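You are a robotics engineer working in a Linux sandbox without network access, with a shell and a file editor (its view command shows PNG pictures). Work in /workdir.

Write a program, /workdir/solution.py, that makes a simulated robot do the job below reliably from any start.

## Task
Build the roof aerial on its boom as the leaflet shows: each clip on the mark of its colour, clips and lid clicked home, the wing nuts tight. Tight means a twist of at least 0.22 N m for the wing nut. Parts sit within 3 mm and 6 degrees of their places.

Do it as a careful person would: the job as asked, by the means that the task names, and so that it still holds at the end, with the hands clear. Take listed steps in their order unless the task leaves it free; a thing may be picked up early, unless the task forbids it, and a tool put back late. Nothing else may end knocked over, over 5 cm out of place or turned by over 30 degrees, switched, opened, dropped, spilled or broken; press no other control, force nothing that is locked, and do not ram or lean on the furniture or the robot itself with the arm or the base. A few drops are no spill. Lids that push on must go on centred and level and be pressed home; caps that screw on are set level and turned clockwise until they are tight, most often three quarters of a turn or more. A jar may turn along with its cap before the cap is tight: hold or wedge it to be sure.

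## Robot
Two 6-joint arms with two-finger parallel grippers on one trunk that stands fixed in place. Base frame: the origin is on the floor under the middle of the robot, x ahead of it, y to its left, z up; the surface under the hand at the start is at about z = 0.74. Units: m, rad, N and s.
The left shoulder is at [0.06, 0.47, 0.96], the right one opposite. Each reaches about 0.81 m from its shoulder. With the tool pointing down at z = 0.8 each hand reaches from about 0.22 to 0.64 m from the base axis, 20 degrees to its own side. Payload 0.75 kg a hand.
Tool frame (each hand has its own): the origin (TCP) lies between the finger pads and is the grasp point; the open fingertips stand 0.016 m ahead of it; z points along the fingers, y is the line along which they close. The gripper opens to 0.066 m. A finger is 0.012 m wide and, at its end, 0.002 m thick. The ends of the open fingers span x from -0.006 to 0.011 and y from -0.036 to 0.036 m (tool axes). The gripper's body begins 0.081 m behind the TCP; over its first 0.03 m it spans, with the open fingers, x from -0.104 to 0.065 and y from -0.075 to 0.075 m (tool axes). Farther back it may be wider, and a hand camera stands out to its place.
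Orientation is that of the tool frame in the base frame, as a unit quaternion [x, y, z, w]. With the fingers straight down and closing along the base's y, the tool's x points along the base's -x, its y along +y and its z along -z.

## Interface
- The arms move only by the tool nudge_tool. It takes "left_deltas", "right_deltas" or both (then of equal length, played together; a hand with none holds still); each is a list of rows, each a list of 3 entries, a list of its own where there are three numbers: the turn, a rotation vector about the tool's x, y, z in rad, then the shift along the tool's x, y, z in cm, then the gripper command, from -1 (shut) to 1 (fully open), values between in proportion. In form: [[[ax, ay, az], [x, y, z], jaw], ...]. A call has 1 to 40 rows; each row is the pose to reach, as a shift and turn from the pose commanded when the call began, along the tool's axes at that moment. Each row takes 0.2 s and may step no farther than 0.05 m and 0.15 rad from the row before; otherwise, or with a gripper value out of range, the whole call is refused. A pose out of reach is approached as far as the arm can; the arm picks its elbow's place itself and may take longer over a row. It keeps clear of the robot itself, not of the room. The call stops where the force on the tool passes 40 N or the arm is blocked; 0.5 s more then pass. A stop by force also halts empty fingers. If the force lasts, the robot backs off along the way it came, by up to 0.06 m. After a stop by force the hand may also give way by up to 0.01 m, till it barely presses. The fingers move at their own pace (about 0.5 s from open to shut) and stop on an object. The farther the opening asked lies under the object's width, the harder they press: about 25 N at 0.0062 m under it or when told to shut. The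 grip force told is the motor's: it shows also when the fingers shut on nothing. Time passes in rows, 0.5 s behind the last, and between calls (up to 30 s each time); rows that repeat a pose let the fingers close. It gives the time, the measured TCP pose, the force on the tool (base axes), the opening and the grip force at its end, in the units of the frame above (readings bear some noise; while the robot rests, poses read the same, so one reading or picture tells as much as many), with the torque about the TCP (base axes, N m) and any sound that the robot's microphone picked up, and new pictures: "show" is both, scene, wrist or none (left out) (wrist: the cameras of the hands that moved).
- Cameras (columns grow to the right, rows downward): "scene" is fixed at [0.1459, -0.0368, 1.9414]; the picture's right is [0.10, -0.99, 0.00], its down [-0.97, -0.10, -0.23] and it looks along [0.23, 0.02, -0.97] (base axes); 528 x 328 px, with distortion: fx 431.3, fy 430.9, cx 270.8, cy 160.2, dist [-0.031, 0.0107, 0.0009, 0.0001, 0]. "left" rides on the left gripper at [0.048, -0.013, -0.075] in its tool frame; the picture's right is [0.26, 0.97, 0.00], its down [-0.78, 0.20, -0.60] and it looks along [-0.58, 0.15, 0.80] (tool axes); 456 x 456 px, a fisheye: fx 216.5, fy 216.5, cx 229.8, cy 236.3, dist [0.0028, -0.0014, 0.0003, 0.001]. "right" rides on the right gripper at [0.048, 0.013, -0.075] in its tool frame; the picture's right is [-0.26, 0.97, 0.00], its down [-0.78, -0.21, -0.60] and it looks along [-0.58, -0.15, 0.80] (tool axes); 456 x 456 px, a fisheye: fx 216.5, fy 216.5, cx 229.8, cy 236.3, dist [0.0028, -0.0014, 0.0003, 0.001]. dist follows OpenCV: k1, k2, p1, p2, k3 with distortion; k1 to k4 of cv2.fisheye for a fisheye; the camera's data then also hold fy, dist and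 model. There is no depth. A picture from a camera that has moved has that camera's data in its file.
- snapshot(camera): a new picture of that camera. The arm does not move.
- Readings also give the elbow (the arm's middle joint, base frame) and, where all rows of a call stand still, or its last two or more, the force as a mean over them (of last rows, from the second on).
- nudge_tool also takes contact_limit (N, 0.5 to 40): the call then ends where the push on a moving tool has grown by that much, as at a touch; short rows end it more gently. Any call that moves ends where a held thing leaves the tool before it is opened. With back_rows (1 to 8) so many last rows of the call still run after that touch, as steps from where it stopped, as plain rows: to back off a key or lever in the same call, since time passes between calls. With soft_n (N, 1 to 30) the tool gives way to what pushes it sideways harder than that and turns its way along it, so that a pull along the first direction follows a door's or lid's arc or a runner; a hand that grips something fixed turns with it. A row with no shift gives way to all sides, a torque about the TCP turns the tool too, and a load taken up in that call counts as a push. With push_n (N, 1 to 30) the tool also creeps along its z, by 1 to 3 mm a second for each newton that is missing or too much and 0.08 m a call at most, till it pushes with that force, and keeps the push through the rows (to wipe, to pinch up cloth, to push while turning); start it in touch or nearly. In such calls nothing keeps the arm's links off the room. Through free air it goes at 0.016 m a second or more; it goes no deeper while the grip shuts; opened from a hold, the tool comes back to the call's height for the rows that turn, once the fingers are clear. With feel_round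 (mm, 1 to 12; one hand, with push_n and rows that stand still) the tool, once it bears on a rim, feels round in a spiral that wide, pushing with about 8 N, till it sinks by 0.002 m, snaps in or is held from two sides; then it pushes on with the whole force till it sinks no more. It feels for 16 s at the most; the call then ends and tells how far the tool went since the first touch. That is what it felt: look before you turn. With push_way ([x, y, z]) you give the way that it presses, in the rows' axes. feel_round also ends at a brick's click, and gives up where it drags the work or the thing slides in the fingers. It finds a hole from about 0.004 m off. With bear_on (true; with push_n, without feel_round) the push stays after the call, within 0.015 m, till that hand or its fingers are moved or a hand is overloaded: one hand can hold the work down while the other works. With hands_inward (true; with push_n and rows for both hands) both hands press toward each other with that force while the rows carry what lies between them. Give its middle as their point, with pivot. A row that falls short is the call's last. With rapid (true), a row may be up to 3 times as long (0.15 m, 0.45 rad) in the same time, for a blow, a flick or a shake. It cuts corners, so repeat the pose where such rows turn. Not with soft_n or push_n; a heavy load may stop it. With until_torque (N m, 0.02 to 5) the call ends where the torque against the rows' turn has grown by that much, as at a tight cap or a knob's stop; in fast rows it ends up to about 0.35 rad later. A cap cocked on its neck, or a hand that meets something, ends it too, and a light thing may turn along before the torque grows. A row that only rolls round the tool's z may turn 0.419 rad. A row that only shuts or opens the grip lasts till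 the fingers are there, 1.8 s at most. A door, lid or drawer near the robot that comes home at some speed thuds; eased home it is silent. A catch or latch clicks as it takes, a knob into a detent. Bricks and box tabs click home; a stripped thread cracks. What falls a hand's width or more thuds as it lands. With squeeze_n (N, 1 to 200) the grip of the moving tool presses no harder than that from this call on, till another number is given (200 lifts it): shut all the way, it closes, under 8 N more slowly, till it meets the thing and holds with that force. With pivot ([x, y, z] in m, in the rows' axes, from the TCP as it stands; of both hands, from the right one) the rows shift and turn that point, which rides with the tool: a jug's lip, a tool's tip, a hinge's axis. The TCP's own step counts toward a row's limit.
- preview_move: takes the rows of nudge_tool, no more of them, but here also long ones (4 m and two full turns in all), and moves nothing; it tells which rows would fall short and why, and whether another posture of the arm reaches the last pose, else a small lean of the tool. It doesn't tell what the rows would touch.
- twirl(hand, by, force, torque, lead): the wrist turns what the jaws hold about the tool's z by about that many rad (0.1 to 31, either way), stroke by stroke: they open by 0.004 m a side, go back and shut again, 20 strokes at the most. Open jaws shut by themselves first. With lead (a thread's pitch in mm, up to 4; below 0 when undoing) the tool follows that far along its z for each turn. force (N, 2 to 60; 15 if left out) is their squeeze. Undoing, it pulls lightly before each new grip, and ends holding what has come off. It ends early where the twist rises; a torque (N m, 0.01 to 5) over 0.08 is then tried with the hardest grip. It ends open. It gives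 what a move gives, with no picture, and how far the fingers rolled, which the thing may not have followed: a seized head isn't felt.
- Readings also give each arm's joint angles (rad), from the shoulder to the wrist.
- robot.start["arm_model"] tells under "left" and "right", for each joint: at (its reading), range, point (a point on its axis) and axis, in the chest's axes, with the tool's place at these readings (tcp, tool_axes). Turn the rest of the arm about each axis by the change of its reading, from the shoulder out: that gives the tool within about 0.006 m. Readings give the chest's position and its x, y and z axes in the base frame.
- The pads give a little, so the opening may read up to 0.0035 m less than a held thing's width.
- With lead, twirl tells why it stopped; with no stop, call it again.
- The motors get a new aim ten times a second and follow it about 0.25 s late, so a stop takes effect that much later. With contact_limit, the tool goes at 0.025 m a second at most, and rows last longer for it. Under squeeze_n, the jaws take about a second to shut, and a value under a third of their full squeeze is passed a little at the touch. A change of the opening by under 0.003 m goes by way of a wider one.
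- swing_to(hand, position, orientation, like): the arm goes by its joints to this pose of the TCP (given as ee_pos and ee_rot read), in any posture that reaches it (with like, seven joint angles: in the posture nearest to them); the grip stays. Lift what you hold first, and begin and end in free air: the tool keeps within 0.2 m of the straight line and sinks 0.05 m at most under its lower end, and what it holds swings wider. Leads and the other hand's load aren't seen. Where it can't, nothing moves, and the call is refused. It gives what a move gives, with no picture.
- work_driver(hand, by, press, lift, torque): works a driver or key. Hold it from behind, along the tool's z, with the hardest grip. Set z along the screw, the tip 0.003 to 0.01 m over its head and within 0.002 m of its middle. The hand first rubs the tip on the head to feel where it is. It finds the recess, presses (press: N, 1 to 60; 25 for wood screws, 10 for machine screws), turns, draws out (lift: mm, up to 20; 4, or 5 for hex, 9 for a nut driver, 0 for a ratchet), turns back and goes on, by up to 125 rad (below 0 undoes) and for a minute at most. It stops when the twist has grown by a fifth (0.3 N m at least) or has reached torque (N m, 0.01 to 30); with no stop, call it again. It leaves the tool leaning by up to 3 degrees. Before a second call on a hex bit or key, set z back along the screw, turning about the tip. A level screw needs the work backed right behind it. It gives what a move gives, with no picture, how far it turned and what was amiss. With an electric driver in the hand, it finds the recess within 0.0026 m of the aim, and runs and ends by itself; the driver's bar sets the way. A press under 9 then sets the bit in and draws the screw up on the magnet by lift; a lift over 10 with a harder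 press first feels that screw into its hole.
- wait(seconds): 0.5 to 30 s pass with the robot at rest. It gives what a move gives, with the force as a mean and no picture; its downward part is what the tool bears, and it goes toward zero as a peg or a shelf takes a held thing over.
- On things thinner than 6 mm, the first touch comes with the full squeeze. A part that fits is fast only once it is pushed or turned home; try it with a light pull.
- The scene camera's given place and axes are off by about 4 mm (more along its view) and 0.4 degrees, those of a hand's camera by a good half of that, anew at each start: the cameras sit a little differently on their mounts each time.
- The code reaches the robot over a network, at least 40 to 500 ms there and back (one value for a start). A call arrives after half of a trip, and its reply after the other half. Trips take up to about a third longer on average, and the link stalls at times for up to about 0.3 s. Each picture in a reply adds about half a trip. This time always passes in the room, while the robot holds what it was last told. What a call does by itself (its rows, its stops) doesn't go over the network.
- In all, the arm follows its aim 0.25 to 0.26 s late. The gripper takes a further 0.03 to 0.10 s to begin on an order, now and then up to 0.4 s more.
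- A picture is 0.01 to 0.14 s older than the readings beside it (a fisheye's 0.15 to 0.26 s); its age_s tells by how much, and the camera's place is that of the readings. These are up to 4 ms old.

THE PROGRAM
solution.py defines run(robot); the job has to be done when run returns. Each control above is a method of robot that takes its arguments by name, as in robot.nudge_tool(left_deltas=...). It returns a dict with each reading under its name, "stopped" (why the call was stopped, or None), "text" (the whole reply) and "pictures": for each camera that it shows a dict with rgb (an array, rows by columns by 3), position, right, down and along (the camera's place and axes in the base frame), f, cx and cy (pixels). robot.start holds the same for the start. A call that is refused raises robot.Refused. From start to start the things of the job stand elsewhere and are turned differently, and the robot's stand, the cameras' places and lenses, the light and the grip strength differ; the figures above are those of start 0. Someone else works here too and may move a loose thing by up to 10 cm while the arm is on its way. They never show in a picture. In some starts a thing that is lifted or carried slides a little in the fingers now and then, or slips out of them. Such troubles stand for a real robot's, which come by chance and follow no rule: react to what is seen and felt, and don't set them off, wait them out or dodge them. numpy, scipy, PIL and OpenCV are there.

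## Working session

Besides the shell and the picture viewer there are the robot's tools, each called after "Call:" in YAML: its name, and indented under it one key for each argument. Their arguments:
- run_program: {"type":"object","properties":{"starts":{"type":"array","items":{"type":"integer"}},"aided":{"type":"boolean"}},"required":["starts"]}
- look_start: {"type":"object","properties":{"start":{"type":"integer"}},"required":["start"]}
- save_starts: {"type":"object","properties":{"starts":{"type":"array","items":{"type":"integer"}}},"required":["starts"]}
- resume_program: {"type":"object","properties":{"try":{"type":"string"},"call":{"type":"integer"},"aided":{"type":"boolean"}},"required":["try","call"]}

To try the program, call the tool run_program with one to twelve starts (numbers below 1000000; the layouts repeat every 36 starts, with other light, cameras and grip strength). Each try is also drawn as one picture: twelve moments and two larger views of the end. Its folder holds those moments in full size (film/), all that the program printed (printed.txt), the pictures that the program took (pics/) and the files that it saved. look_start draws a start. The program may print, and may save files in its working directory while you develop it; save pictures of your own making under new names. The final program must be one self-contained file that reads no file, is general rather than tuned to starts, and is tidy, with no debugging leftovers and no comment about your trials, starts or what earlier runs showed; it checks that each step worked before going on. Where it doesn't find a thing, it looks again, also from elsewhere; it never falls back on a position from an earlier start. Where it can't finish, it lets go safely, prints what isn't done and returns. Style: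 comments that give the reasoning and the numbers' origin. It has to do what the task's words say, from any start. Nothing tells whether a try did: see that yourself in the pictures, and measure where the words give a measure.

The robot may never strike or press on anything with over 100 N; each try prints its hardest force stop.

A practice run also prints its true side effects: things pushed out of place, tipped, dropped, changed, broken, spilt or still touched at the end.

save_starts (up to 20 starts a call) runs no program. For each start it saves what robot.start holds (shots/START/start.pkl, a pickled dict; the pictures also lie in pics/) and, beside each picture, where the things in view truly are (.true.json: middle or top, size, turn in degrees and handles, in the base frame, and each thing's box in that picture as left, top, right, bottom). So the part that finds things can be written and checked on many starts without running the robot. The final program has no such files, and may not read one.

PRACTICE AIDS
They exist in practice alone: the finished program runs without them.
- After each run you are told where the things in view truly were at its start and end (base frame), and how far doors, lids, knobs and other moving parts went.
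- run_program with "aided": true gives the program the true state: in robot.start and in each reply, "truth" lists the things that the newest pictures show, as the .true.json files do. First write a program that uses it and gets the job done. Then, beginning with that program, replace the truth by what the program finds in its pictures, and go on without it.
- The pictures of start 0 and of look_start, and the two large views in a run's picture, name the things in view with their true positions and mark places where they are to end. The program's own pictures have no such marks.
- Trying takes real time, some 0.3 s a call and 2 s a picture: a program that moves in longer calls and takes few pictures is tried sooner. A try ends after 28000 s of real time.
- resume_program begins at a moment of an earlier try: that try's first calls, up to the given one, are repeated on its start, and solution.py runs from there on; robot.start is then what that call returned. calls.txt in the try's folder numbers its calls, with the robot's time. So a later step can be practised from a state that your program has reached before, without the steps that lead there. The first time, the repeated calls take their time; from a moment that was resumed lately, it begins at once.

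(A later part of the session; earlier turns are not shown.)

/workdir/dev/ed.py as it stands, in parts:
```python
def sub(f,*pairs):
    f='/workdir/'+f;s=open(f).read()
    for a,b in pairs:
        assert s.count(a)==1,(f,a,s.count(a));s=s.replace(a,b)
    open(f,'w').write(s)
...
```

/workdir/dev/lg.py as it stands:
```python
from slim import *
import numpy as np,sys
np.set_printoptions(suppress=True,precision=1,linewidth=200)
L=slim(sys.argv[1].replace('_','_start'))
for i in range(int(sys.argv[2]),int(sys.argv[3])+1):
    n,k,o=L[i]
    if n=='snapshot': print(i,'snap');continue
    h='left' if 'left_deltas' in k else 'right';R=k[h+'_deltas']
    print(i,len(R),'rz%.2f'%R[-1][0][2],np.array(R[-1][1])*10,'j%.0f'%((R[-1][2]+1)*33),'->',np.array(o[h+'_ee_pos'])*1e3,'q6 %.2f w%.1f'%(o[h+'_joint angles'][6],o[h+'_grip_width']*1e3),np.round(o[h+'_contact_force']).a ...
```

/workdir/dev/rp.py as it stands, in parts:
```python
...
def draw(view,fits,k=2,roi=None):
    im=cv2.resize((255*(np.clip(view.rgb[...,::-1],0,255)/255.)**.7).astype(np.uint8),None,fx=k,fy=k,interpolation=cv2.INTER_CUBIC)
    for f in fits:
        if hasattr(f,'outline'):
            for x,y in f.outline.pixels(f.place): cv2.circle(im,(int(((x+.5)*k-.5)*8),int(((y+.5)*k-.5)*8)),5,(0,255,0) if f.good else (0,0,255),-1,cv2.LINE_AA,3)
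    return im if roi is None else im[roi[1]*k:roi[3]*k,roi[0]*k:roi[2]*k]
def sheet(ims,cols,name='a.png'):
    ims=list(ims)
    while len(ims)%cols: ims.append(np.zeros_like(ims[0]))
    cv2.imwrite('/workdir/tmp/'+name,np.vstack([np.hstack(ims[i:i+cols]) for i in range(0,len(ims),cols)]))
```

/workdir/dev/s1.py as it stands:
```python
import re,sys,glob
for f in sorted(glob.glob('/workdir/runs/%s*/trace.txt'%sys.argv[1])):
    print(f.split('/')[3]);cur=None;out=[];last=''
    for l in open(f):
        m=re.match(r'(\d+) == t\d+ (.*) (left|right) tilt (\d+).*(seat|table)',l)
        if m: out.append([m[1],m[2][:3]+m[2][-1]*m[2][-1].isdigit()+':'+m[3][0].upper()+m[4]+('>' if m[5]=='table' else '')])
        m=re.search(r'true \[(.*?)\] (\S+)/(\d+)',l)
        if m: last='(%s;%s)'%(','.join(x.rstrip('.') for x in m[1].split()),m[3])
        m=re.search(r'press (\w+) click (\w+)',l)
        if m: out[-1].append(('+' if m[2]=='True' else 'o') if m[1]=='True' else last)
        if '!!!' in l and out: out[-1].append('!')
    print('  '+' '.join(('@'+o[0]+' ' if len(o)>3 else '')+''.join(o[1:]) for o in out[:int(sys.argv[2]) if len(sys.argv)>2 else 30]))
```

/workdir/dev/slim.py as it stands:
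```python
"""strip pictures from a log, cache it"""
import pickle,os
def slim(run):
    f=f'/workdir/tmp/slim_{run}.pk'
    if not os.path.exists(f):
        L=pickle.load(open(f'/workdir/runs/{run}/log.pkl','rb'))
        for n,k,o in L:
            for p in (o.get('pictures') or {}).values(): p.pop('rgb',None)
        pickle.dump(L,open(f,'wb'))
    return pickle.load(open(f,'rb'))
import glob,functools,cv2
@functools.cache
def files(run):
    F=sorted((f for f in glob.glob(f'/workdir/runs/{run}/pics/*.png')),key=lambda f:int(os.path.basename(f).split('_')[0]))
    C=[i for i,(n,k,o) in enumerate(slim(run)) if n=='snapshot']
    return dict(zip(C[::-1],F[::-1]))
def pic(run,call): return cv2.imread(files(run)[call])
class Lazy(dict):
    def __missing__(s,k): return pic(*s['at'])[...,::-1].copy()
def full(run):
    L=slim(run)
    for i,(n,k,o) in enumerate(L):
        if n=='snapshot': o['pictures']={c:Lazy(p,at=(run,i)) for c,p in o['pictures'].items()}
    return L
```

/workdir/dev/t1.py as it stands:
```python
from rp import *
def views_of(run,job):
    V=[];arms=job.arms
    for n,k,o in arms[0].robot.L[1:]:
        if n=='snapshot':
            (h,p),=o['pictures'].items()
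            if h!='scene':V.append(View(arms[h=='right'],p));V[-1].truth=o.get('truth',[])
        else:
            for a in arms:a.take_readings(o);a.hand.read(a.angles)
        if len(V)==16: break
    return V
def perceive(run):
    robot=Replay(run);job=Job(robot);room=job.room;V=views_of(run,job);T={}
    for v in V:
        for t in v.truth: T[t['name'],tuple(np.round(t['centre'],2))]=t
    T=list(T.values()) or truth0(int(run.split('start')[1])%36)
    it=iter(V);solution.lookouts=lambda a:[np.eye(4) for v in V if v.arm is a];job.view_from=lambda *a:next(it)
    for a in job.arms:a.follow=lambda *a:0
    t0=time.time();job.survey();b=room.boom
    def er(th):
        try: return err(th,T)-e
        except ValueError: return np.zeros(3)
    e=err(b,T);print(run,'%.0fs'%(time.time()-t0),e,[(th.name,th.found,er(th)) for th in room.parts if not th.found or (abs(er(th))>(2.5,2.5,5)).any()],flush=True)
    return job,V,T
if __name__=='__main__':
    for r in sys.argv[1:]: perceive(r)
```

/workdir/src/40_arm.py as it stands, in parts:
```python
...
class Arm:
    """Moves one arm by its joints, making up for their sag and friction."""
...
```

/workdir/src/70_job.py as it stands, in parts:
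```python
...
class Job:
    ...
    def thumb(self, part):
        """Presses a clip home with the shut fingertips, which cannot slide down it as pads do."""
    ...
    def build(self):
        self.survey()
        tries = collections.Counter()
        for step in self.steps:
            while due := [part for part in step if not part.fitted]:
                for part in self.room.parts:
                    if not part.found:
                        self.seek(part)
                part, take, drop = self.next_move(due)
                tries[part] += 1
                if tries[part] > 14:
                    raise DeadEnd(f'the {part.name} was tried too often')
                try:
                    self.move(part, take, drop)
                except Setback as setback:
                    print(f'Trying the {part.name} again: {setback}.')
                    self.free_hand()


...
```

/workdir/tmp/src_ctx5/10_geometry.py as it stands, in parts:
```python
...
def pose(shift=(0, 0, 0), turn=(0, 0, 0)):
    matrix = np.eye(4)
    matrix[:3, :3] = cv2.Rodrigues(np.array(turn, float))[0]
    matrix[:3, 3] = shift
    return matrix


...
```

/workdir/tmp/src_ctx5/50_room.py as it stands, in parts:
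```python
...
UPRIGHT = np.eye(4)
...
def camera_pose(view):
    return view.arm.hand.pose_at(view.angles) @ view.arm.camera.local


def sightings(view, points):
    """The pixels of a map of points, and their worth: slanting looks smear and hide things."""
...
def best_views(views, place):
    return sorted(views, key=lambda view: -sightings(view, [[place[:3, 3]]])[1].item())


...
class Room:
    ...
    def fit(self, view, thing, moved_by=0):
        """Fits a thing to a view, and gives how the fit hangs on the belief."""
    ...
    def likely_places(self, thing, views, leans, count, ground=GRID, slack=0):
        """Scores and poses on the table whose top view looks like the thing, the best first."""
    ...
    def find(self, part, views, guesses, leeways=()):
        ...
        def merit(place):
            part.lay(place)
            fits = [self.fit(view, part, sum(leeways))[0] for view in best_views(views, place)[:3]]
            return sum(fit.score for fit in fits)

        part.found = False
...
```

View /workdir/tmp/a.png

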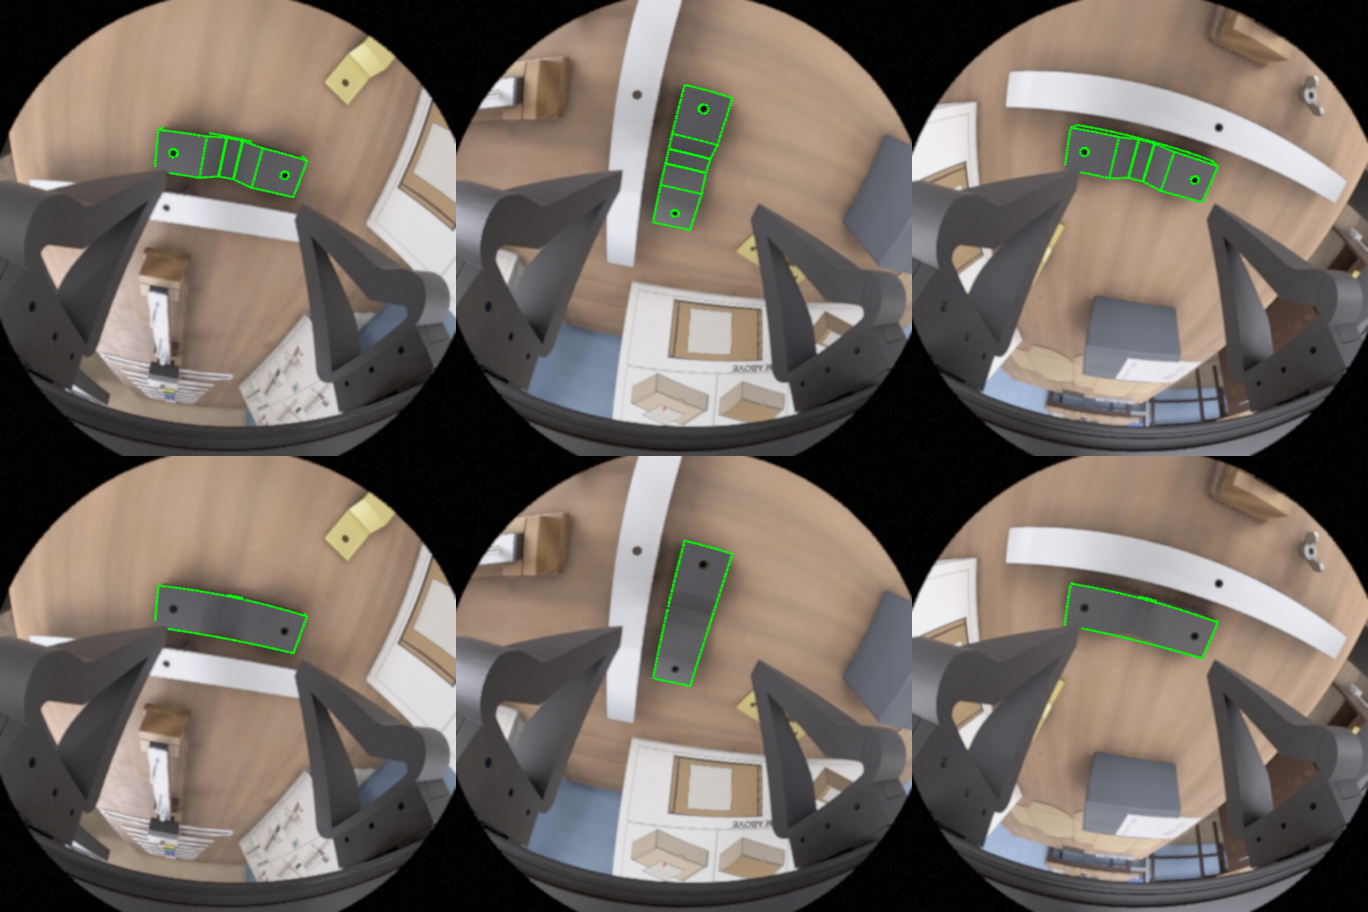

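```bash
cd /workdir/dev && python3 - <<'E'
from ed import *
sub('src/50_room.py',("""            return sum(fit.score for fit in fits)
""","""            # Nine falls in ten end upright, so another lie must fit clearly better.
            return sum(fit.score for fit in fits) + 0.6 * (place[2, 2] > 0.99)
"""))
sub('src/70_job.py',("tries[part] > 14","tries[part] > 10"))
E
./mk.sh && timeout 550 python3 sim.py 4 5 2>&1 | cut -c1-400; ./mk.sh trace
```

```text
4 ok 271s 20 ora:R10 blu:R20w8> pur:R10s5 lid:L40w9> red:R30 n2:L0w33> dip:L10 lid:L10 n1:L23w14> n3:L20w14>
5 ok 113s 18 red:R0> ora:R20 yel:R30 lid:L0> n3:L0> sad:L10
```

Call:
run_program:
  starts: [38,40,47,48,53,54,59]
  aided: true

```text
start 38: the program ran to its end; ended at 1848 s after 912 calls; force stops 0; side effects: none; picture: runs/025_start38/film.png
truly, at the start (base frame, m): flat reflector middle [0.597, 0.276, 0.75], turned -180.0 degrees; mast saddle middle [0.551, 0.605, 0.748], turned -94.0 degrees; mast strap middle [0.719, 0.379, 0.747], turned 160.0 degrees; red director middle [0.532, -0.306, 0.753], turned -3.0 degrees; orange director middle [0.379, -0.264, 0.753], turned -176.0 degrees; yellow director middle [0.733, -0.315, 0.753], turned 171.0 degrees; green director middle [0.431, -0.309, 0.753], turned -4.0 degrees; blue director middle [0.613, -0.005, 0.753], turned 94.0 degrees; purple director middle [0.489, -0.255, 0.753], turned 3.0 degrees; white director middle [0.628, -0.331, 0.753], turned 24.0 degrees; folded dipole middle [0.451, 0.357, 0.758], turned -19.0 degrees; dipole lid middle [0.658, 0.116, 0.752], turned -18.0 degrees; wing nut middle [0.463, 0.053, 0.751], turned -119.0 degrees; wing nut middle [0.458, 0.203, 0.751], turned 136.0 degrees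; wing nut middle [0.552, 0.454, 0.751], turned 84.0 degrees; aerial boom middle [0.535, 0.11, 0.792], turned -90.0 degrees
truly, at the end (base frame, m): flat reflector middle [0.535, 0.231, 0.786], turned -90.0 degrees; mast saddle middle [0.535, 0.332, 0.796], turned 90.0 degrees; mast strap middle [0.535, 0.332, 0.811], turned 90.0 degrees; red director middle [0.535, 0.11, 0.79], turned 90.0 degrees; orange director middle [0.535, 0.066, 0.79], turned 90.0 degrees; yellow director middle [0.535, 0.022, 0.79], turned -90.0 degrees; green director middle [0.535, -0.022, 0.79], turned 89.0 degrees; blue director middle [0.535, -0.066, 0.79], turned -90.0 degrees; purple director middle [0.535, -0.11, 0.79], turned -89.0 degrees; white director middle [0.535, -0.154, 0.79], turned -90.0 degrees; folded dipole middle [0.535, 0.17, 0.794], turned 90.0 degrees; dipole lid middle [0.535, 0.17, 0.819], turned 90.0 degrees; wing nut middle [0.535, 0.232, 0.808], turned 82.0 degrees; wing nut middle [0.382, 0.126, 0.751], turned 120.0 degrees; wing nut middle [0.552, 0.454, 0.751], turned 84.0 degrees; address label middle [0.499, 0.745, 0.815], turned -90.0 degrees
Trying the white director again: it has moved.
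Trying the wing nut 1 again: row 1 steps farther than a row can; nothing moved.
Stopped: the wing nut 1 is not to be seen. Not fitted: wing nut 1, wing nut 2, wing nut 3.
calls 912 pics 185 cpu 581 wall 2384 MB 678

start 40: the program ran to its end; ended at 2015 s after 974 calls; force stops 0; side effects: none; picture: runs/025_start40/film.png
truly, at the start (base frame, m): flat reflector middle [0.473, 0.365, 0.75], turned -91.0 degrees; mast saddle middle [0.363, 0.18, 0.748], turned 70.0 degrees; mast strap middle [0.55, 0.515, 0.747], turned -16.0 degrees; red director middle [0.466, -0.484, 0.753], turned 8.0 degrees; orange director middle [0.316, -0.358, 0.753], turned -14.0 degrees; yellow director middle [0.555, -0.165, 0.753], turned 11.0 degrees; green director middle [0.41, -0.357, 0.753], turned 5.0 degrees; blue director middle [0.695, -0.312, 0.753], turned 29.0 degrees; purple director middle [0.378, -0.114, 0.753], turned -101.0 degrees; white director middle [0.588, -0.539, 0.753], turned -25.0 degrees; folded dipole middle [0.476, 0.417, 0.758], turned -90.0 degrees; dipole lid middle [0.591, -0.002, 0.752], turned -29.0 degrees; wing nut middle [0.444, 0.217, 0.751], turned 63.0 degrees; wing nut middle [0.386, 0.039, 0.751], turned 21.0 degrees; wing nut middle [0.641, 0.539, 0.751], turned 23.0 degrees; aerial boom middle [0.485, 0.01, 0.792], turned -90.0 degrees
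truly, at the end (base frame, m): flat reflector middle [0.485, 0.132, 0.786], turned -90.0 degrees; mast saddle middle [0.485, 0.232, 0.796], turned 90.0 degrees; mast strap middle [0.485, 0.232, 0.811], turned -90.0 degrees; red director middle [0.485, 0.01, 0.79], turned -90.0 degrees; orange director middle [0.485, -0.034, 0.79], turned 90.0 degrees; yellow director middle [0.485, -0.078, 0.79], turned -90.0 degrees; green director middle [0.485, -0.122, 0.79], turned -90.0 degrees; blue director middle [0.485, -0.166, 0.79], turned 90.0 degrees; purple director middle [0.485, -0.21, 0.79], turned 90.0 degrees; white director middle [0.485, -0.254, 0.79], turned -90.0 degrees; folded dipole middle [0.485, 0.07, 0.794], turned 90.0 degrees; dipole lid middle [0.485, 0.07, 0.819], turned -90.0 degrees; wing nut middle [0.485, 0.132, 0.808], turned 115.0 degrees; wing nut middle [0.334, -0.008, 0.751], turned 75.0 degrees; wing nut middle [0.641, 0.539, 0.751], turned 23.0 degrees; address label middle [0.449, 0.645, 0.815], turned -90.0 degrees
Trying the purple director again: it is not where it was.
Trying the wing nut 1 again: it slipped out of the fingers.
Trying the wing nut 1 again: row 1 steps farther than a row can; nothing moved.
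Stopped: the wing nut 1 is not to be seen. Not fitted: wing nut 1, wing nut 2, wing nut 3.
calls 974 pics 208 cpu 688 wall 2581 MB 645

start 47: the program ran to its end; ended at 1510 s after 773 calls; force stops 0; side effects: none; picture: runs/025_start47/film.png
truly, at the start (base frame, m): flat reflector middle [0.546, 0.439, 0.75], turned 90.0 degrees; mast saddle middle [0.374, 0.606, 0.748], turned 112.0 degrees; mast strap middle [0.487, 0.606, 0.747], turned 85.0 degrees; red director middle [0.574, -0.243, 0.753], turned 104.0 degrees; orange director middle [0.438, -0.084, 0.753], turned 80.0 degrees; yellow director middle [0.604, -0.085, 0.753], turned -156.0 degrees; green director middle [0.387, -0.228, 0.753], turned 3.0 degrees; blue director middle [0.745, -0.31, 0.753], turned 81.0 degrees; purple director middle [0.314, -0.242, 0.753], turned -11.0 degrees; white director middle [0.41, -0.402, 0.753], turned -142.0 degrees; folded dipole middle [0.434, 0.496, 0.758], turned -86.0 degrees; dipole lid middle [0.574, 0.154, 0.752], turned 116.0 degrees; wing nut middle [0.416, 0.22, 0.751], turned 121.0 degrees; wing nut middle [0.35, 0.364, 0.751], turned 55.0 degrees; wing nut middle [0.606, 0.375, 0.751], turned -45.0 degrees; aerial boom middle [0.485, 0.11, 0.792], turned -90.0 degrees
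truly, at the end (base frame, m): flat reflector middle [0.485, 0.232, 0.786], turned 90.0 degrees; mast saddle middle [0.485, 0.331, 0.796], turned 90.0 degrees; mast strap middle [0.485, 0.331, 0.811], turned -90.0 degrees; red director middle [0.485, 0.11, 0.79], turned -90.0 degrees; orange director middle [0.485, 0.066, 0.79], turned -90.0 degrees; yellow director middle [0.485, 0.022, 0.79], turned -90.0 degrees; green director middle [0.485, -0.022, 0.79], turned -89.0 degrees; blue director middle [0.485, -0.066, 0.79], turned 90.0 degrees; purple director middle [0.485, -0.11, 0.79], turned -90.0 degrees; white director middle [0.485, -0.154, 0.79], turned -90.0 degrees; folded dipole middle [0.485, 0.17, 0.794], turned -90.0 degrees; dipole lid middle [0.485, 0.17, 0.819], turned 90.0 degrees; wing nut middle [0.313, 0.145, 0.751], turned 150.0 degrees; wing nut middle [0.485, 0.232, 0.808], turned -41.0 degrees; wing nut middle [0.606, 0.375, 0.751], turned -45.0 degrees; address label middle [0.449, 0.745, 0.815], turned -90.0 degrees
truly, parts that move: brown mailer right inner wall turns from 90 (shut) to 0 (open) degrees: 0 at the start, 0 to 0 on the way, 0 at the end
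Trying the wing nut 1 again: row 1 steps farther than a row can; nothing moved.
Stopped: the wing nut 1 is not to be seen. Not fitted: wing nut 1, wing nut 2, wing nut 3.
calls 773 pics 160 cpu 474 wall 2038 MB 594

start 48: the program ran to its end; ended at 2279 s after 1188 calls; force stops 0; side effects: none; picture: runs/025_start48/film.png
truly, at the start (base frame, m): flat reflector middle [0.53, 0.382, 0.75], turned -93.0 degrees; mast saddle middle [0.324, 0.521, 0.748], turned -93.0 degrees; mast strap middle [0.579, 0.547, 0.747], turned -98.0 degrees; red director middle [0.489, -0.358, 0.753], turned 2.0 degrees; orange director middle [0.366, -0.365, 0.753], turned -145.0 degrees; yellow director middle [0.519, -0.082, 0.753], turned 177.0 degrees; green director middle [0.546, -0.417, 0.753], turned -177.0 degrees; blue director middle [0.632, -0.276, 0.753], turned 21.0 degrees; purple director middle [0.415, -0.03, 0.753], turned -70.0 degrees; white director middle [0.566, -0.094, 0.753], turned 0.0 degrees; folded dipole middle [0.485, 0.455, 0.758], turned -90.0 degrees; dipole lid middle [0.561, 0.255, 0.752], turned 88.0 degrees; wing nut middle [0.415, 0.066, 0.751], turned -142.0 degrees; wing nut middle [0.467, 0.53, 0.751], turned -135.0 degrees; wing nut middle [0.33, 0.044, 0.751], turned 97.0 degrees; aerial boom middle [0.485, 0.06, 0.792], turned -90.0 degrees
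truly, at the end (base frame, m): flat reflector middle [0.485, 0.182, 0.786], turned -90.0 degrees; mast saddle middle [0.486, 0.282, 0.796], turned 90.0 degrees; mast strap middle [0.486, 0.282, 0.811], turned 90.0 degrees; red director middle [0.485, 0.06, 0.79], turned -90.0 degrees; orange director middle [0.485, 0.016, 0.79], turned 91.0 degrees; yellow director middle [0.485, -0.028, 0.79], turned 91.0 degrees; green director middle [0.485, -0.072, 0.79], turned -90.0 degrees; blue director middle [0.485, -0.116, 0.79], turned 90.0 degrees; purple director middle [0.485, -0.16, 0.79], turned -90.0 degrees; white director middle [0.485, -0.204, 0.79], turned -90.0 degrees; folded dipole middle [0.485, 0.12, 0.794], turned -90.0 degrees; dipole lid middle [0.485, 0.12, 0.819], turned 90.0 degrees; wing nut middle [0.485, 0.324, 0.818], turned 138.0 degrees; wing nut middle [0.485, 0.182, 0.808], turned 139.0 degrees; wing nut middle [0.485, 0.24, 0.818], turned 82.0 degrees; address label middle [0.449, 0.695, 0.815], turned -90.0 degrees
Trying the blue director again: the fingers missed it.
Trying the strap again: it is not where it was.
Trying the wing nut 1 again: row 1 steps farther than a row can; nothing moved.
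Trying the wing nut 2 again: row 1 steps farther than a row can; nothing moved.
Trying the wing nut 3 again: row 1 steps farther than a row can; nothing moved.
Stopped: no hand gets at the wing nut 1. Not fitted: wing nut 1, wing nut 2, wing nut 3.
calls 1186 pics 189 cpu 802 wall 3039 MB 727

start 53: the program ran to its end; ended at 1848 s after 946 calls; force stops 2, the hardest at 46 N; side effects: none; picture: runs/025_start53/film.png
truly, at the start (base frame, m): flat reflector middle [0.443, 0.292, 0.75], turned -87.0 degrees; mast saddle middle [0.364, 0.516, 0.748], turned -23.0 degrees; mast strap middle [0.616, 0.59, 0.747], turned -110.0 degrees; red director middle [0.418, -0.446, 0.753], turned 33.0 degrees; orange director middle [0.414, -0.08, 0.753], turned -150.0 degrees; yellow director middle [0.678, -0.3, 0.753], turned 170.0 degrees; green director middle [0.329, -0.238, 0.753], turned -8.0 degrees; blue director middle [0.559, -0.226, 0.753], turned 69.0 degrees; purple director middle [0.386, -0.252, 0.753], turned 170.0 degrees; white director middle [0.586, -0.095, 0.753], turned -143.0 degrees; folded dipole middle [0.528, 0.401, 0.758], turned -95.0 degrees; dipole lid middle [0.617, 0.08, 0.752], turned 166.0 degrees; wing nut middle [0.332, 0.124, 0.751], turned 152.0 degrees; wing nut middle [0.399, 0.158, 0.751], turned -37.0 degrees; wing nut middle [0.543, 0.107, 0.751], turned -155.0 degrees; aerial boom middle [0.485, 0.06, 0.792], turned -90.0 degrees
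truly, at the end (base frame, m): flat reflector middle [0.505, 0.194, 0.799], turned -95.0 degrees; mast saddle middle [0.512, 0.293, 0.812], turned -94.0 degrees; mast strap middle [0.512, 0.293, 0.827], turned 86.0 degrees; red director middle [0.497, 0.073, 0.798], turned -94.0 degrees; orange director middle [0.494, 0.029, 0.797], turned -94.0 degrees; yellow director middle [0.491, -0.015, 0.795], turned 86.0 degrees; green director middle [0.487, -0.059, 0.794], turned 87.0 degrees; blue director middle [0.484, -0.102, 0.796], turned 88.0 degrees; purple director middle [0.481, -0.147, 0.791], turned 86.0 degrees; white director middle [0.478, -0.191, 0.789], turned 86.0 degrees; folded dipole middle [0.501, 0.132, 0.805], turned -94.0 degrees; dipole lid middle [0.501, 0.132, 0.829], turned -94.0 degrees; wing nut middle [0.332, 0.124, 0.751], turned 152.0 degrees; wing nut middle [0.505, 0.194, 0.821], turned -173.0 degrees; wing nut middle [0.356, -0.003, 0.751], turned 150.0 degrees; address label middle [0.449, 0.695, 0.815], turned -90.0 degrees
Trying the purple director again: it is not where it was.
Trying the wing nut 1 again: row 1 steps farther than a row can; nothing moved.
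Trying the wing nut 1 again: it has moved.
Trying the wing nut 1 again: stopped in row 2 (left hand): the arm was blocked; the commanded pose is now the measured one.
Stopped: the wing nut 1 is not to be seen. Not fitted: wing nut 1, wing nut 2, wing nut 3.
calls 945 pics 196 cpu 517 wall 2429 MB 620

start 54: the program ran to its end; ended at 1966 s after 928 calls; force stops 0; side effects: none; picture: runs/025_start54/film.png
truly, at the start (base frame, m): flat reflector middle [0.505, 0.423, 0.75], turned -95.0 degrees; mast saddle middle [0.44, 0.615, 0.748], turned 149.0 degrees; mast strap middle [0.617, 0.605, 0.747], turned -106.0 degrees; red director middle [0.599, -0.336, 0.753], turned 12.0 degrees; orange director middle [0.403, -0.035, 0.753], turned 167.0 degrees; yellow director middle [0.76, -0.277, 0.753], turned -149.0 degrees; green director middle [0.422, -0.233, 0.753], turned 8.0 degrees; blue director middle [0.471, -0.085, 0.753], turned 178.0 degrees; purple director middle [0.367, -0.308, 0.753], turned -4.0 degrees; white director middle [0.617, -0.104, 0.753], turned -46.0 degrees; folded dipole middle [0.573, 0.497, 0.758], turned -89.0 degrees; dipole lid middle [0.615, 0.217, 0.752], turned 39.0 degrees; wing nut middle [0.67, 0.124, 0.751], turned 125.0 degrees; wing nut middle [0.447, 0.08, 0.751], turned 6.0 degrees; wing nut middle [0.385, 0.234, 0.751], turned -92.0 degrees; aerial boom middle [0.535, 0.11, 0.792], turned -90.0 degrees
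truly, at the end (base frame, m): flat reflector middle [0.535, 0.232, 0.786], turned -90.0 degrees; mast saddle middle [0.535, 0.332, 0.796], turned 90.0 degrees; mast strap middle [0.535, 0.332, 0.811], turned 90.0 degrees; red director middle [0.535, 0.11, 0.79], turned 91.0 degrees; orange director middle [0.535, 0.066, 0.79], turned -90.0 degrees; yellow director middle [0.535, 0.022, 0.79], turned -90.0 degrees; green director middle [0.535, -0.022, 0.79], turned 90.0 degrees; blue director middle [0.535, -0.066, 0.79], turned 90.0 degrees; purple director middle [0.535, -0.11, 0.79], turned -90.0 degrees; white director middle [0.535, -0.154, 0.79], turned -89.0 degrees; folded dipole middle [0.535, 0.17, 0.794], turned -90.0 degrees; dipole lid middle [0.535, 0.17, 0.819], turned 90.0 degrees; wing nut middle [0.378, 0.479, 0.751], turned 60.0 degrees; wing nut middle [0.535, 0.232, 0.808], turned -39.0 degrees; wing nut middle [0.439, 0.338, 0.751], turned -14.0 degrees; address label middle [0.499, 0.745, 0.815], turned -90.0 degrees
Trying the lid again: it is not where it was.
Trying the lid again: it is not where it was.
Trying the wing nut 1 again: row 1 steps farther than a row can; nothing moved.
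Stopped: the wing nut 1 is not to be seen. Not fitted: wing nut 1, wing nut 2, wing nut 3.
calls 928 pics 197 cpu 612 wall 2463 MB 666

start 59: the program ran to its end; ended at 414 s after 126 calls; force stops 0; side effects: none; picture: runs/025_start59/film.png
truly, at the start (base frame, m): flat reflector middle [0.47, 0.4, 0.75], turned -89.0 degrees; mast saddle middle [0.588, 0.349, 0.748], turned -177.0 degrees; mast strap middle [0.581, 0.535, 0.747], turned 180.0 degrees; red director middle [0.411, -0.394, 0.753], turned 173.0 degrees; orange director middle [0.377, -0.101, 0.753], turned -154.0 degrees; yellow director middle [0.691, -0.265, 0.753], turned -10.0 degrees; green director middle [0.333, -0.336, 0.753], turned 153.0 degrees; blue director middle [0.577, -0.07, 0.753], turned 27.0 degrees; purple director middle [0.591, -0.291, 0.753], turned 131.0 degrees; white director middle [0.525, -0.475, 0.753], turned 51.0 degrees; folded dipole middle [0.485, 0.455, 0.758], turned -90.0 degrees; dipole lid middle [0.579, 0.114, 0.752], turned -31.0 degrees; wing nut middle [0.364, 0.116, 0.751], turned 88.0 degrees; wing nut middle [0.469, 0.499, 0.751], turned -2.0 degrees; wing nut middle [0.756, 0.319, 0.751], turned -76.0 degrees; address label middle [0.449, 0.695, 0.815], turned -90.0 degrees
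truly, at the end (base frame, m): flat reflector middle [0.47, 0.4, 0.75], turned -89.0 degrees; mast saddle middle [0.588, 0.349, 0.748], turned -177.0 degrees; mast strap middle [0.581, 0.535, 0.747], turned 180.0 degrees; red director middle [0.411, -0.394, 0.753], turned 173.0 degrees; orange director middle [0.377, -0.101, 0.753], turned -154.0 degrees; yellow director middle [0.691, -0.265, 0.753], turned -10.0 degrees; green director middle [0.333, -0.336, 0.753], turned 153.0 degrees; blue director middle [0.577, -0.07, 0.753], turned 27.0 degrees; purple director middle [0.591, -0.291, 0.753], turned 131.0 degrees; white director middle [0.525, -0.475, 0.753], turned 51.0 degrees; folded dipole middle [0.485, 0.455, 0.758], turned -90.0 degrees; dipole lid middle [0.579, 0.114, 0.752], turned -31.0 degrees; wing nut middle [0.756, 0.319, 0.751], turned -76.0 degrees; address label middle [0.449, 0.695, 0.815], turned -90.0 degrees; label feeder middle [0.486, 0.695, 0.777], turned -90.0 degrees
Stopped: the wing nut 3 is not to be seen. Not fitted: red director, orange director, yellow director, green director, blue director, purple director, white director, dipole, lid, saddle, reflector, strap, wing nut 1, wing nut 2, wing nut 3.
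calls 127 pics 61 cpu 246 wall 907 MB 560
```

```bash
cd /workdir; cd dev; python3 s1.py 025 40; n=$(grep -n "row 1 steps" ../runs/025_start47/trace.txt | head -1 | cut -d: -f1); sed -n "$((n-22)),$((n+2))p" ../runs/025_start47/trace.txt | cut -c1-130
```

```text
025_start38
  red:R0> red:L10+ yel:R30> yel:L30+ blu:R36> gre:R30+ blu:R20+ pur:R10+ whi:R0! whi:R0+ win1:L10> ora:R0> @362 ora:L20(1,-48,54;1)+ lid:L30> ref:L0> win2:L0> @482 dip:L0(3,59,66;1)+ lid:L0+ sad:L0o @580 ref:L0(1,121,56;0)o @632 str:L30(1,221,82;1)o @671 win1:L0o!!
025_start40
  ora:R10+ @63 yel:R0(0,-89,57;0)+ gre:R0+ blu:R20> blu:R0+ pur:R10! pur:R62> pur:R0+ @298 whi:R0(1,-264,54;0)+ lid:L40> red:R30+ win2:L0> dip:L0+ lid:L10+ sad:L0o ref:L0o str:L0o win1:L23>! win1:L80> @707 win1:L0o!!
025_start47
  red:R0> red:L0+ ora:R0> ora:L10+ yel:R20> yel:L20+ gre:R20+ blu:R40+ pur:R0+ whi:R0+ lid:L20> @307 dip:L0(1,58,64;0)+ lid:L0+ sad:L0o win2:L10> ref:L0o str:L0o @520 win1:L0o!!
025_start48
  ora:R30+ yel:R14> yel:R20+ gre:R0+ blu:R10>! blu:R10> blu:R0+ whi:R14> pur:R0+ whi:R0+ win3:L10> red:R0> red:L10+ dip:L0+ lid:L20+ @518 sad:L10(2,222,83;1)(-1,224,83;0)o ref:L10o str:L0! str:L0o @667 win1:L0o! @827 win2:L0o! @1033 win3:L0o!!
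025_start53
  red:R0> red:L10+ ora:L20+ yel:R40+ gre:R0+ blu:R0o pur:R0! pur:R0+ whi:R22> whi:R0+ lid:L30> win1:L0> win3:L10> dip:L0+ lid:L0o @453 ref:L0(1,122,58;1)o @502 sad:L0(7,221,83;2)(4,222,83;1)(3,222,83;1)(2,223,83;1)o str:L0o @612 win1:L0o!! win1:L0! @769 win1:L0(-1,121,81;3)!!
025_start54
  red:R20> red:L10+ yel:R44> yel:L30+ @148 gre:R30(1,-135,54;2)+ blu:R20+ whi:R30+ pur:R10+ win1:L10> ora:L20+ lid:L10> win3:L50> dip:L0+ lid:L0! lid:L140>! lid:L0+ sad:L0o win2:L0> ref:L10o str:L0o @680 win1:L0o!!
025_start59
  
540   look held w12.9 boom 0.98 part 0.82 0.24 true [  0. 121.  81.] 0.0/0 err [-0.2  0.5  0. ] -1/0 off [ 0.5 13.1  0.3]
546   look held w12.9 boom 0.94 part 0.89 0.23 true [  0. 122.  74.] 0.0/0 err [-0.   0.5 -0.3] -1/1 off [0.5 5.8 0.7]
546   press True click False Fz [1.9, 6.0, 11.1, 15.4, 13.0] [0.5 5.8 0.7]
547   roll 1.50 w12.9 at 1.33 tz 0.06 Fz 6 z 820.7
558   roll 4.18 w12.9 at 2.39 tz 0.02 Fz 0 z 819.1
566   roll 3.14 w12.9 at 2.39 tz 0.09 Fz 0 z 822.5
575   roll 3.12 w12.9 at 2.39 tz 0.06 Fz 1 z 820.0
586   roll 3.13 w12.9 at 2.39 tz 0.06 Fz 0 z 821.6
596   roll 3.14 w12.9 at 2.39 tz 0.06 Fz -2 z 821.1
606   roll 3.13 w12.9 at 2.38 tz 0.04 Fz -1 z 821.1
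617   roll 3.13 w12.9 at 2.39 tz 0.03 Fz 1 z 820.0
625   roll 3.13 w12.9 at 2.40 tz 0.02 Fz -1 z 818.1
634   roll 3.14 w12.9 at 2.39 tz 0.05 Fz -2 z 819.6
644   roll 3.12 w12.9 at 2.39 tz 0.09 Fz 3 z 815.9
652   roll 3.14 w12.9 at 2.39 tz 0.02 Fz -0 z 817.9
662   * None stopped in row 5 (left hand): the torque grew by the amount asked; the commanded
662   roll 3.12 w12.9 at 0.31 tz -0.19 Fz 1 z 818.6
663   roll 0.10 w12.9 at 0.38 tz 0.18 Fz -1 z 818.6
664   roll 0.10 w13.2 at 0.46 tz 0.44 Fz -0 z 818.6
665   roll 0.10 w13.2 at 0.56 tz 0.48 Fz -0 z 818.6
666   roll 0.10 w13.2 at 0.65 tz 0.60 Fz 4 z 818.6
667   tight [0.04, 0.01, -0.19, 0.18, 0.44, 0.48, 0.6, 0.2]
667 !!! move row 1 steps farther than a row can; nothing moved
667 free_hand wing nut 1
671 seek wing nut 1
```

```bash
cd /workdir && f(){ sed -e 's/  */ /g' -e 's/look //' -e 's/part //' | cut -c1-150; }; awk '$1>=502 && $1<=560' runs/025_start53/trace.txt | f; echo; grep -n -A14 "== t.* lid left tilt 0" runs/025_start54/trace.txt | head -22 | f; echo; grep -A4 "seek wing" runs/025_start48/trace.txt runs/025_start53/trace.txt -h | f | head -24
```

```text
502 free w33.7 boom 0.95 0.94 0.64 true [ 1. 121. 46.] -90.0/0 err [-0.9 0.7 0.5] -0/0 off [0.2 0. 0.5]
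502 == t1007 saddle left tilt 0 w32 firm 1 slide 0 cost 0.1 seat
505 free w39.8 boom 0.00 0.96 0.60 true [-121. 456. 8.] -23.0/0 err [-1.4 -0.4 0.4] -0/0 
514 held w31.1 boom 0.00 0.86 0.62 true [-119. 456. 45.] -24.0/0 err [-1. -0.1 1.4] -0/0 
516 held w31.1 boom 0.00 0.74 0.51 true [ 1. 222. 106.] -90.0/1 err [-0.7 0.1 -0.9] -0/1 off [ 0.4 49.1 0.4]
522 held w31.1 boom 0.48 0.74 0.51 true [ 1. 223. 86.] -90.0/1 err [-0.6 -0.3 -0.8] 0/0 off [ 0.8 29.2 0.2]
526 held w31.1 boom 0.40 0.72 0.52 true [ 7. 221. 83.] -90.0/2 err [-0.6 -0.4 -0.1] 0/2 off [ 6.8 26.9 1.6]
526 press False click False Fz [-2.4, 0.5, 6.6, 4.1] [ 6.8 26.9 1.6]
528 held w31.1 boom 0.00 0.75 0.51 true [ 1. 222. 92.] -90.0/1 err [-0.7 0. -0.9] -0/1 off [ 0.4 35. 0.5]
533 held w31.1 boom 0.52 0.74 0.52 true [ 1. 223. 88.] -90.0/1 err [-0.9 -0.5 -0.5] 0/0 off [ 0.5 31.5 0.3]
538 held w31.1 boom 0.43 0.70 0.53 true [ 4. 222. 83.] -90.0/1 err [-1.4 -0.4 -0.9] 0/1 off [ 2.7 26.1 0.6]
538 press False click False Fz [1.5, 5.0, 12.5, 9.9] [ 2.7 26.1 0.6]
540 held w31.1 boom 0.56 0.71 0.52 true [ 1. 224. 91.] -90.0/1 err [-1.5 -0.9 -1.3] 0/0 off [ 1.2 33.6 0.3]
546 held w31.1 boom 0.53 0.74 0.54 true [ 2. 222. 87.] -90.0/0 err [-1.2 -0.3 -0.8] 0/0 off [ 0.8 30.2 0.5]
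551 held w31.1 boom 0.39 0.73 0.53 true [ 3. 222. 83.] -89.0/1 err [-0.5 -0.8 -0.7] -1/0 off [ 2.6 26.3 0.4]
551 press False click False Fz [2.8, 8.3, 14.7, 4.9] [ 2.6 26.3 0.4]
553 held w31.1 boom 0.59 0.73 0.53 true [ 0. 222. 89.] -89.0/0 err [-0.6 -0.2 -0.9] -1/1 off [ 0.7 32.1 0.7]
555 held w31.1 boom 0.53 0.73 0.52 true [ 1. 223. 87.] -90.0/1 err [-1.2 -1.1 -0.4] -0/0 off [ 0.3 30.6 0.2]
560 held w31.1 boom 0.55 0.72 0.53 true [ 2. 223. 83.] -90.0/1 err [-0.9 -0.4 -1. ] -0/0 off [ 1.3 26. 0.6]
560 press False click False Fz [1.5, 1.3, 11.7, 6.6] [ 1.3 26. 0.6]

101:477 == t1016 lid left tilt 0 w40 firm 1 slide 0 cost 0.5 seat
102-479 BADLOOK free w48.3 boom 0.96 0.12 -0.00 true [-119. 211. 12.] 75.0/0 err [ 11.2 -50.5 0.7] 0/0 
103-479 !!! move it is not where it was
104-479 free_hand None
105-479 seek lid
106-500 find lid True 3 [415.2 316.7 765. ] tilt 180
107-500 sought true [-119. 211. 12.] 75.0/0 err [ 0.7 -1.5 0.7] -1/180
108-500 == t1083 lid left tilt 140 w50 firm 0 slide 0 cost 7.2 table [426.4 373.7] lean 90
109-503 BADLOOK free w58.0 boom 1.00 0.40 0.17 true [-119. 211. 12.] 75.0/0 err [ 0.6 -1.4 0.7] -1/180 
110-503 !!! move it is not where it was
111-503 free_hand None
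112-503 seek lid
113-524 find lid True 3 [414.4 317.3 740. ] tilt 0
114-524 sought true [-119. 211. 12.] 75.0/0 err [ 0.1 -0.8 0.7] -0/0
115:524 == t1164 lid left tilt 0 w40 firm 1 slide 0 cost 0.5 seat
116-527 free w48.0 boom 0.93 0.98 0.43 true [-119. 211. 12.] 75.0/0 err [ 0.3 -1.1 0.7] -1/0 
117-533 held w38.8 boom 0.98 0.96 0.45 true [-120. 210. 50.] 75.0/0 err [ 1.3 -0.6 -0.4] -1/1 
118-535 held w38.8 boom 0.95 0.91 0.29 true [ 1. 58. 105.] 90.0/1 err [ 1. -0.2 -0.6] -0/0 off [ 2.9 25.9 0.3]
119-538 held w38.8 boom 0.94 0.90 0.39 true [-1. 60. 88.] 90.0/1 err [ 0.6 -0.3 -0.6] -0/0 off [0.6 8.9 0.6]
120-542 * snap 
121-542 press True click True Fz [1.4, 1.9, 2.4, 7.1, 10.8] [ 0.9 -1.2 0.6]
122-547 free w47.7 boom 0.95 0.92 0.29 true [ 0. 60. 79.] 90.0/0 err [ 0.1 0. -0.5] -0/0 off [0. 0. 0.2]

800 seek wing nut 1
821 find wing nut 1 False 3 [432. -52. 740.] tilt 0
827 find wing nut 1 True 3 [ 434. -232.7 740.1] tilt 2
827 sought true [-155. -16. 11.] 97.0/0 err [ 111.4 -271. -0.3] 81/2
827 == t1636 wing nut 2 left tilt 0 w14 firm 1 slide 0 cost 0.5 seat
--
992 seek wing nut 2
1014 find wing nut 2 False 3 [ 566.8 -115.8 739.3] tilt 7
1020 find wing nut 2 False 3 [ 434.9 -183.3 739.4] tilt 2
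1026 find wing nut 2 False 3 [430. -54. 740.] tilt 0
1033 find wing nut 2 True 3 [611.1 219.6 749.5] tilt 113
--
1162 seek wing nut 3
1184 find wing nut 3 True 3 [441.5 -63.2 752.2] tilt 51
1184 sought true [ 0. 122. 68.] 139.0/0 err [ -46.2 -240.4 -49.1] 48/51
1184 !!! build no hand gets at the wing nut 1
1184 free_hand None
--
843 seek wing nut 1
864 find wing nut 1 False 3 [ 435.9 -135.6 741.1] tilt 10
871 find wing nut 1 False 3 [512. 152. 740.] tilt 0
878 find wing nut 1 False 3 [572. -42. 740.] tilt 0
885 find wing nut 1 False 3 [508. 92. 740.] tilt 0
```

```bash
cd /workdir/dev && python3 lg.py 025_53 517 538; python3 t9.py 025_54:500:lid 025_54:524:lid "025_48:827:wing nut 1" "025_48:1184:wing nut 3"; grep -h "find.*True" ../runs/025_start{38,40,48,53}/trace.txt; cat ../runs/025_start59/trace.txt
```

```text
517 4 rz-0.00 [ 1.3 -3.7 21.7] j0 -> [486.6 274.2 833.5] q6 -1.13 w31.1 [1 0 2] [0.07, 0.04, 0.03]  
518 3 rz0.00 [ 0.9 -1.9 -0. ] j0 -> [485.  274.9 832.4] q6 -1.13 w31.1 [0 0 1] [-0.1, -0.11, 0.01]  
519 3 rz-0.00 [ -1.1   5.9 -19.5] j0 -> [484.2 275.  832.3] q6 -1.14 w31.1 [ 3 -2 -3] [-0.04, -0.06, -0.02]  
520 3 rz-0.00 [-1.   2.7 -2.3] j0 -> [484.4 275.2 833. ] q6 -1.14 w31.1 [ 2 -1 -3] [0.06, 0.14, 0.03]  
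521 2 rz-0.00 [-1.1  1.1 -0. ] j0 -> [485.6 275.1 833.5] q6 -1.13 w31.1 [ 0 -1 -2] [0.08, 0.07, 0.02]  
522 snap
523 3 rz0.00 [ 1.1 -6.2 20.8] j0 -> [488.6 273.6 831.8] q6 -1.14 w31.1 [-1 -1  0] [0.11, 0.12, 0.01]  
524 2 rz0.00 [-0.2 -0.3  4. ] j0 -> [489.6 273.2 831.3] q6 -1.14 w31.1 [-1  0  7] [0.26, 0.13, 0.07]  
525 2 rz-0.00 [-0.9  3.  -4. ] j0 -> [491.2 272.4 831.1] q6 -1.14 w31.1 [-1  1  4] [0.24, 0.06, 0.04]  
526 snap
527 4 rz0.00 [ -1.4   3.5 -28.6] j0 -> [486.2 274.  839.4] q6 -1.13 w31.1 [ 1  0 -4] [-0.05, -0.11, -0.02]  
528 snap
529 3 rz0.00 [ 3.1 -8.7 24.2] j0 -> [485.3 273.5 836.4] q6 -1.14 w31.1 [0 0 0] [0.05, 0.1, 0.0]  
530 3 rz-0.00 [ 1.1  0.5 -0. ] j0 -> [485.3 274.2 836.1] q6 -1.14 w31.1 [0 0 2] [0.09, 0.09, -0.02]  
531 2 rz0.00 [ 0.  0. -0.] j0 -> [485.3 274.3 835.9] q6 -1.14 w31.1 [-1  0  2] [0.04, 0.1, 0.01]  
532 2 rz0.00 [ 0.5  0.2 -0. ] j0 -> [485.4 275.3 835.9] q6 -1.14 w31.1 [-1 -1  0] [0.07, 0.06, -0.05]  
533 snap
534 2 rz0.00 [-0.2 -0.3  4. ] j0 -> [486.3 274.8 832.9] q6 -1.14 w31.1 [-1  1  2] [0.05, 0.11, 0.01]  
535 2 rz0.00 [-0.2 -0.3  4. ] j0 -> [487.2 274.5 831. ] q6 -1.14 w31.1 [-1 -1  5] [-0.13, 0.15, 0.0]  
536 2 rz0.00 [-0.2 -0.3  4. ] j0 -> [488.4 274.2 830.3] q6 -1.14 w31.1 [-1 -1 12] [0.06, 0.24, 0.05]  
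537 2 rz-0.00 [-0.1  2.1 -4.4] j0 -> [488.4 274.2 830.4] q6 -1.14 w31.1 [-2  0 10] [-0.07, 0.21, 0.08]  
538 snap
lid 0: t0.78 s2.57 c1.40 | 90: t0.53 s1.03 c0.52 | 145: t0.85 s1.75 c2.01 | 180: t0.84 s2.00 c2.28 | 155: t0.85 s1.88 c1.78
lid 0: t0.78 s2.50 c1.35 | 90: t0.52 s1.13 c0.94 | 145: t0.85 s1.86 c2.03 | 180: t0.84 s2.04 c2.18 | 155: t0.85 s1.61 c1.84
wing nut 1 0: t0.62 s1.63 c0.54 | 50: t0.59 s1.37 c0.52 | 180: t0.63 s1.13 c0.45 | 90: t0.45 s1.63 c0.01 | 115: t0.47 s1.03 c0.30
wing nut 3 0: t0.64 s0.73 c0.28 | 50: t0.59 s1.03 c0.44 | 180: t0.62 s1.85 c0.59 | 90: t0.54 s0.00 c0.00 | 115: t0.53 s0.00 c0.00
227 find purple director True 3 [ 355.1 -183.7  748. ] tilt 90
267 find purple director True 3 [ 361.7 -244.6  740. ] tilt 0
668 find wing nut 1 True 3 [418.2 218.9 748.3] tilt 93
707 find wing nut 1 True 3 [402.3 256.  740. ] tilt 0
187 find blue director True 3 [ 630.4 -282.   740. ] tilt 0
641 find strap True 3 [570.3 484.7 740. ] tilt 0
827 find wing nut 1 True 3 [ 434.  -232.7  740.1] tilt 2
1033 find wing nut 2 True 3 [611.1 219.6 749.5] tilt 113
1184 find wing nut 3 True 3 [441.5 -63.2 752.2] tilt 51
231 find purple director True 3 [ 355.3 -165.8  739.5] tilt 0
35 find wing nut 3 False 16 [ 706. -208.  740.] tilt 0
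35 find wing nut 3 False 16 [ 702. -234.  740.] tilt 0
35 find wing nut 3 False 16 [ 682. -336.  740.] tilt 0
35 find wing nut 3 False 16 [ 686. -310.  740.] tilt 0
35 seek wing nut 3
48 find wing nut 3 False 3 [644. 184. 740.] tilt 0
55 find wing nut 3 False 3 [ 656. -142.  740.] tilt 0
61 find wing nut 3 False 3 [ 770. -146.  740.] tilt 0
67 find wing nut 3 False 3 [ 704. -214.  740.] tilt 0
107 find wing nut 3 False 3 [ 656. -142.  740.] tilt 0
113 find wing nut 3 False 3 [ 652. -144.  740.] tilt 0
118 find wing nut 3 False 2 [680. 562. 740.] tilt 0
125 find wing nut 3 False 3 [ 668. -156.  740.] tilt 0
125 !!! build the wing nut 3 is not to be seen
125 free_hand None
```

```bash
cd /workdir/dev && cat > t10.py <<'E'
from t1 import *
job,V,T=perceive('025_start59')
p=pose((.756,.319,.75));ims=[]
for v in best_views(V,p)[:3]:
    px,w=sightings(v,[[p[:3,3]]]);print(camera_pose(v)[:3,3]*1e3,px,'%.4f'%w.item())
    im=draw(v,[],1);cv2.circle(im,tuple(px[0,0].astype(int)),16,(0,0,255),1);ims.append(im)
sheet(ims,3)
pickle.dump((job.room.belief,),open('../tmp/x.pk','wb'))
nut=job.room.parts[-1]
print([(round(float(s),2),q[:2,3]*1e3) for s,q in job.room.likely_places(nut,V,[UPRIGHT],12)])
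E
python3 t10.py
```

```text
025_start59 82s [-4.4 -3.9 -0.5] [('red director', np.True_, array([-3.7,  0.6, -0.7])), ('yellow director', np.True_, array([-3.6, -1.3, -0. ])), ('green director', np.True_, array([-2.8,  1. ,  0.5])), ('purple director', np.True_, array([-2.6, -0.3, -0.4])), ('white director', np.True_, array([-4.2,  0.4,  0. ])), ('dipole', np.True_, array([ 4.3, -1.2, -0.1])), ('saddle', np.True_, array([ 3.6, -1.2, -0. ])), ('reflector', np.True_, array([ 3.7, -0.2,  0.2])), ('strap', np.True_, array([ 4.5, -2.2, -0.3])), ('wing nut 1', np.True_, array([ 4. , -1.2, -0.1])), ('wing nut 3', np.False_, array([ 326.4, -422.1,   -7.5]))]
[ 451.4  274.6 1012.7] [[[265.1 205.4]]] 0.0056
[ 454.4  128.2 1015.8] [[[364.2 206.5]]] 0.0021
[ 392.9  103.  1036.2] [[[289.6 300.3]]] 0.0009
[(0.42, array([ 706., -208.])), (0.39, array([ 702., -234.])), (0.38, array([ 682., -336.])), (0.35, array([ 686., -310.])), (0.34, array([678., 572.])), (0.32, array([678., 516.])), (0.32, array([678., 546.])), (0.31, array([678., 490.])), (0.27, array([ 640., -136.])), (0.25, array([650., 264.])), (0.25, array([678., 434.])), (0.21, array([684., 728.]))]
```

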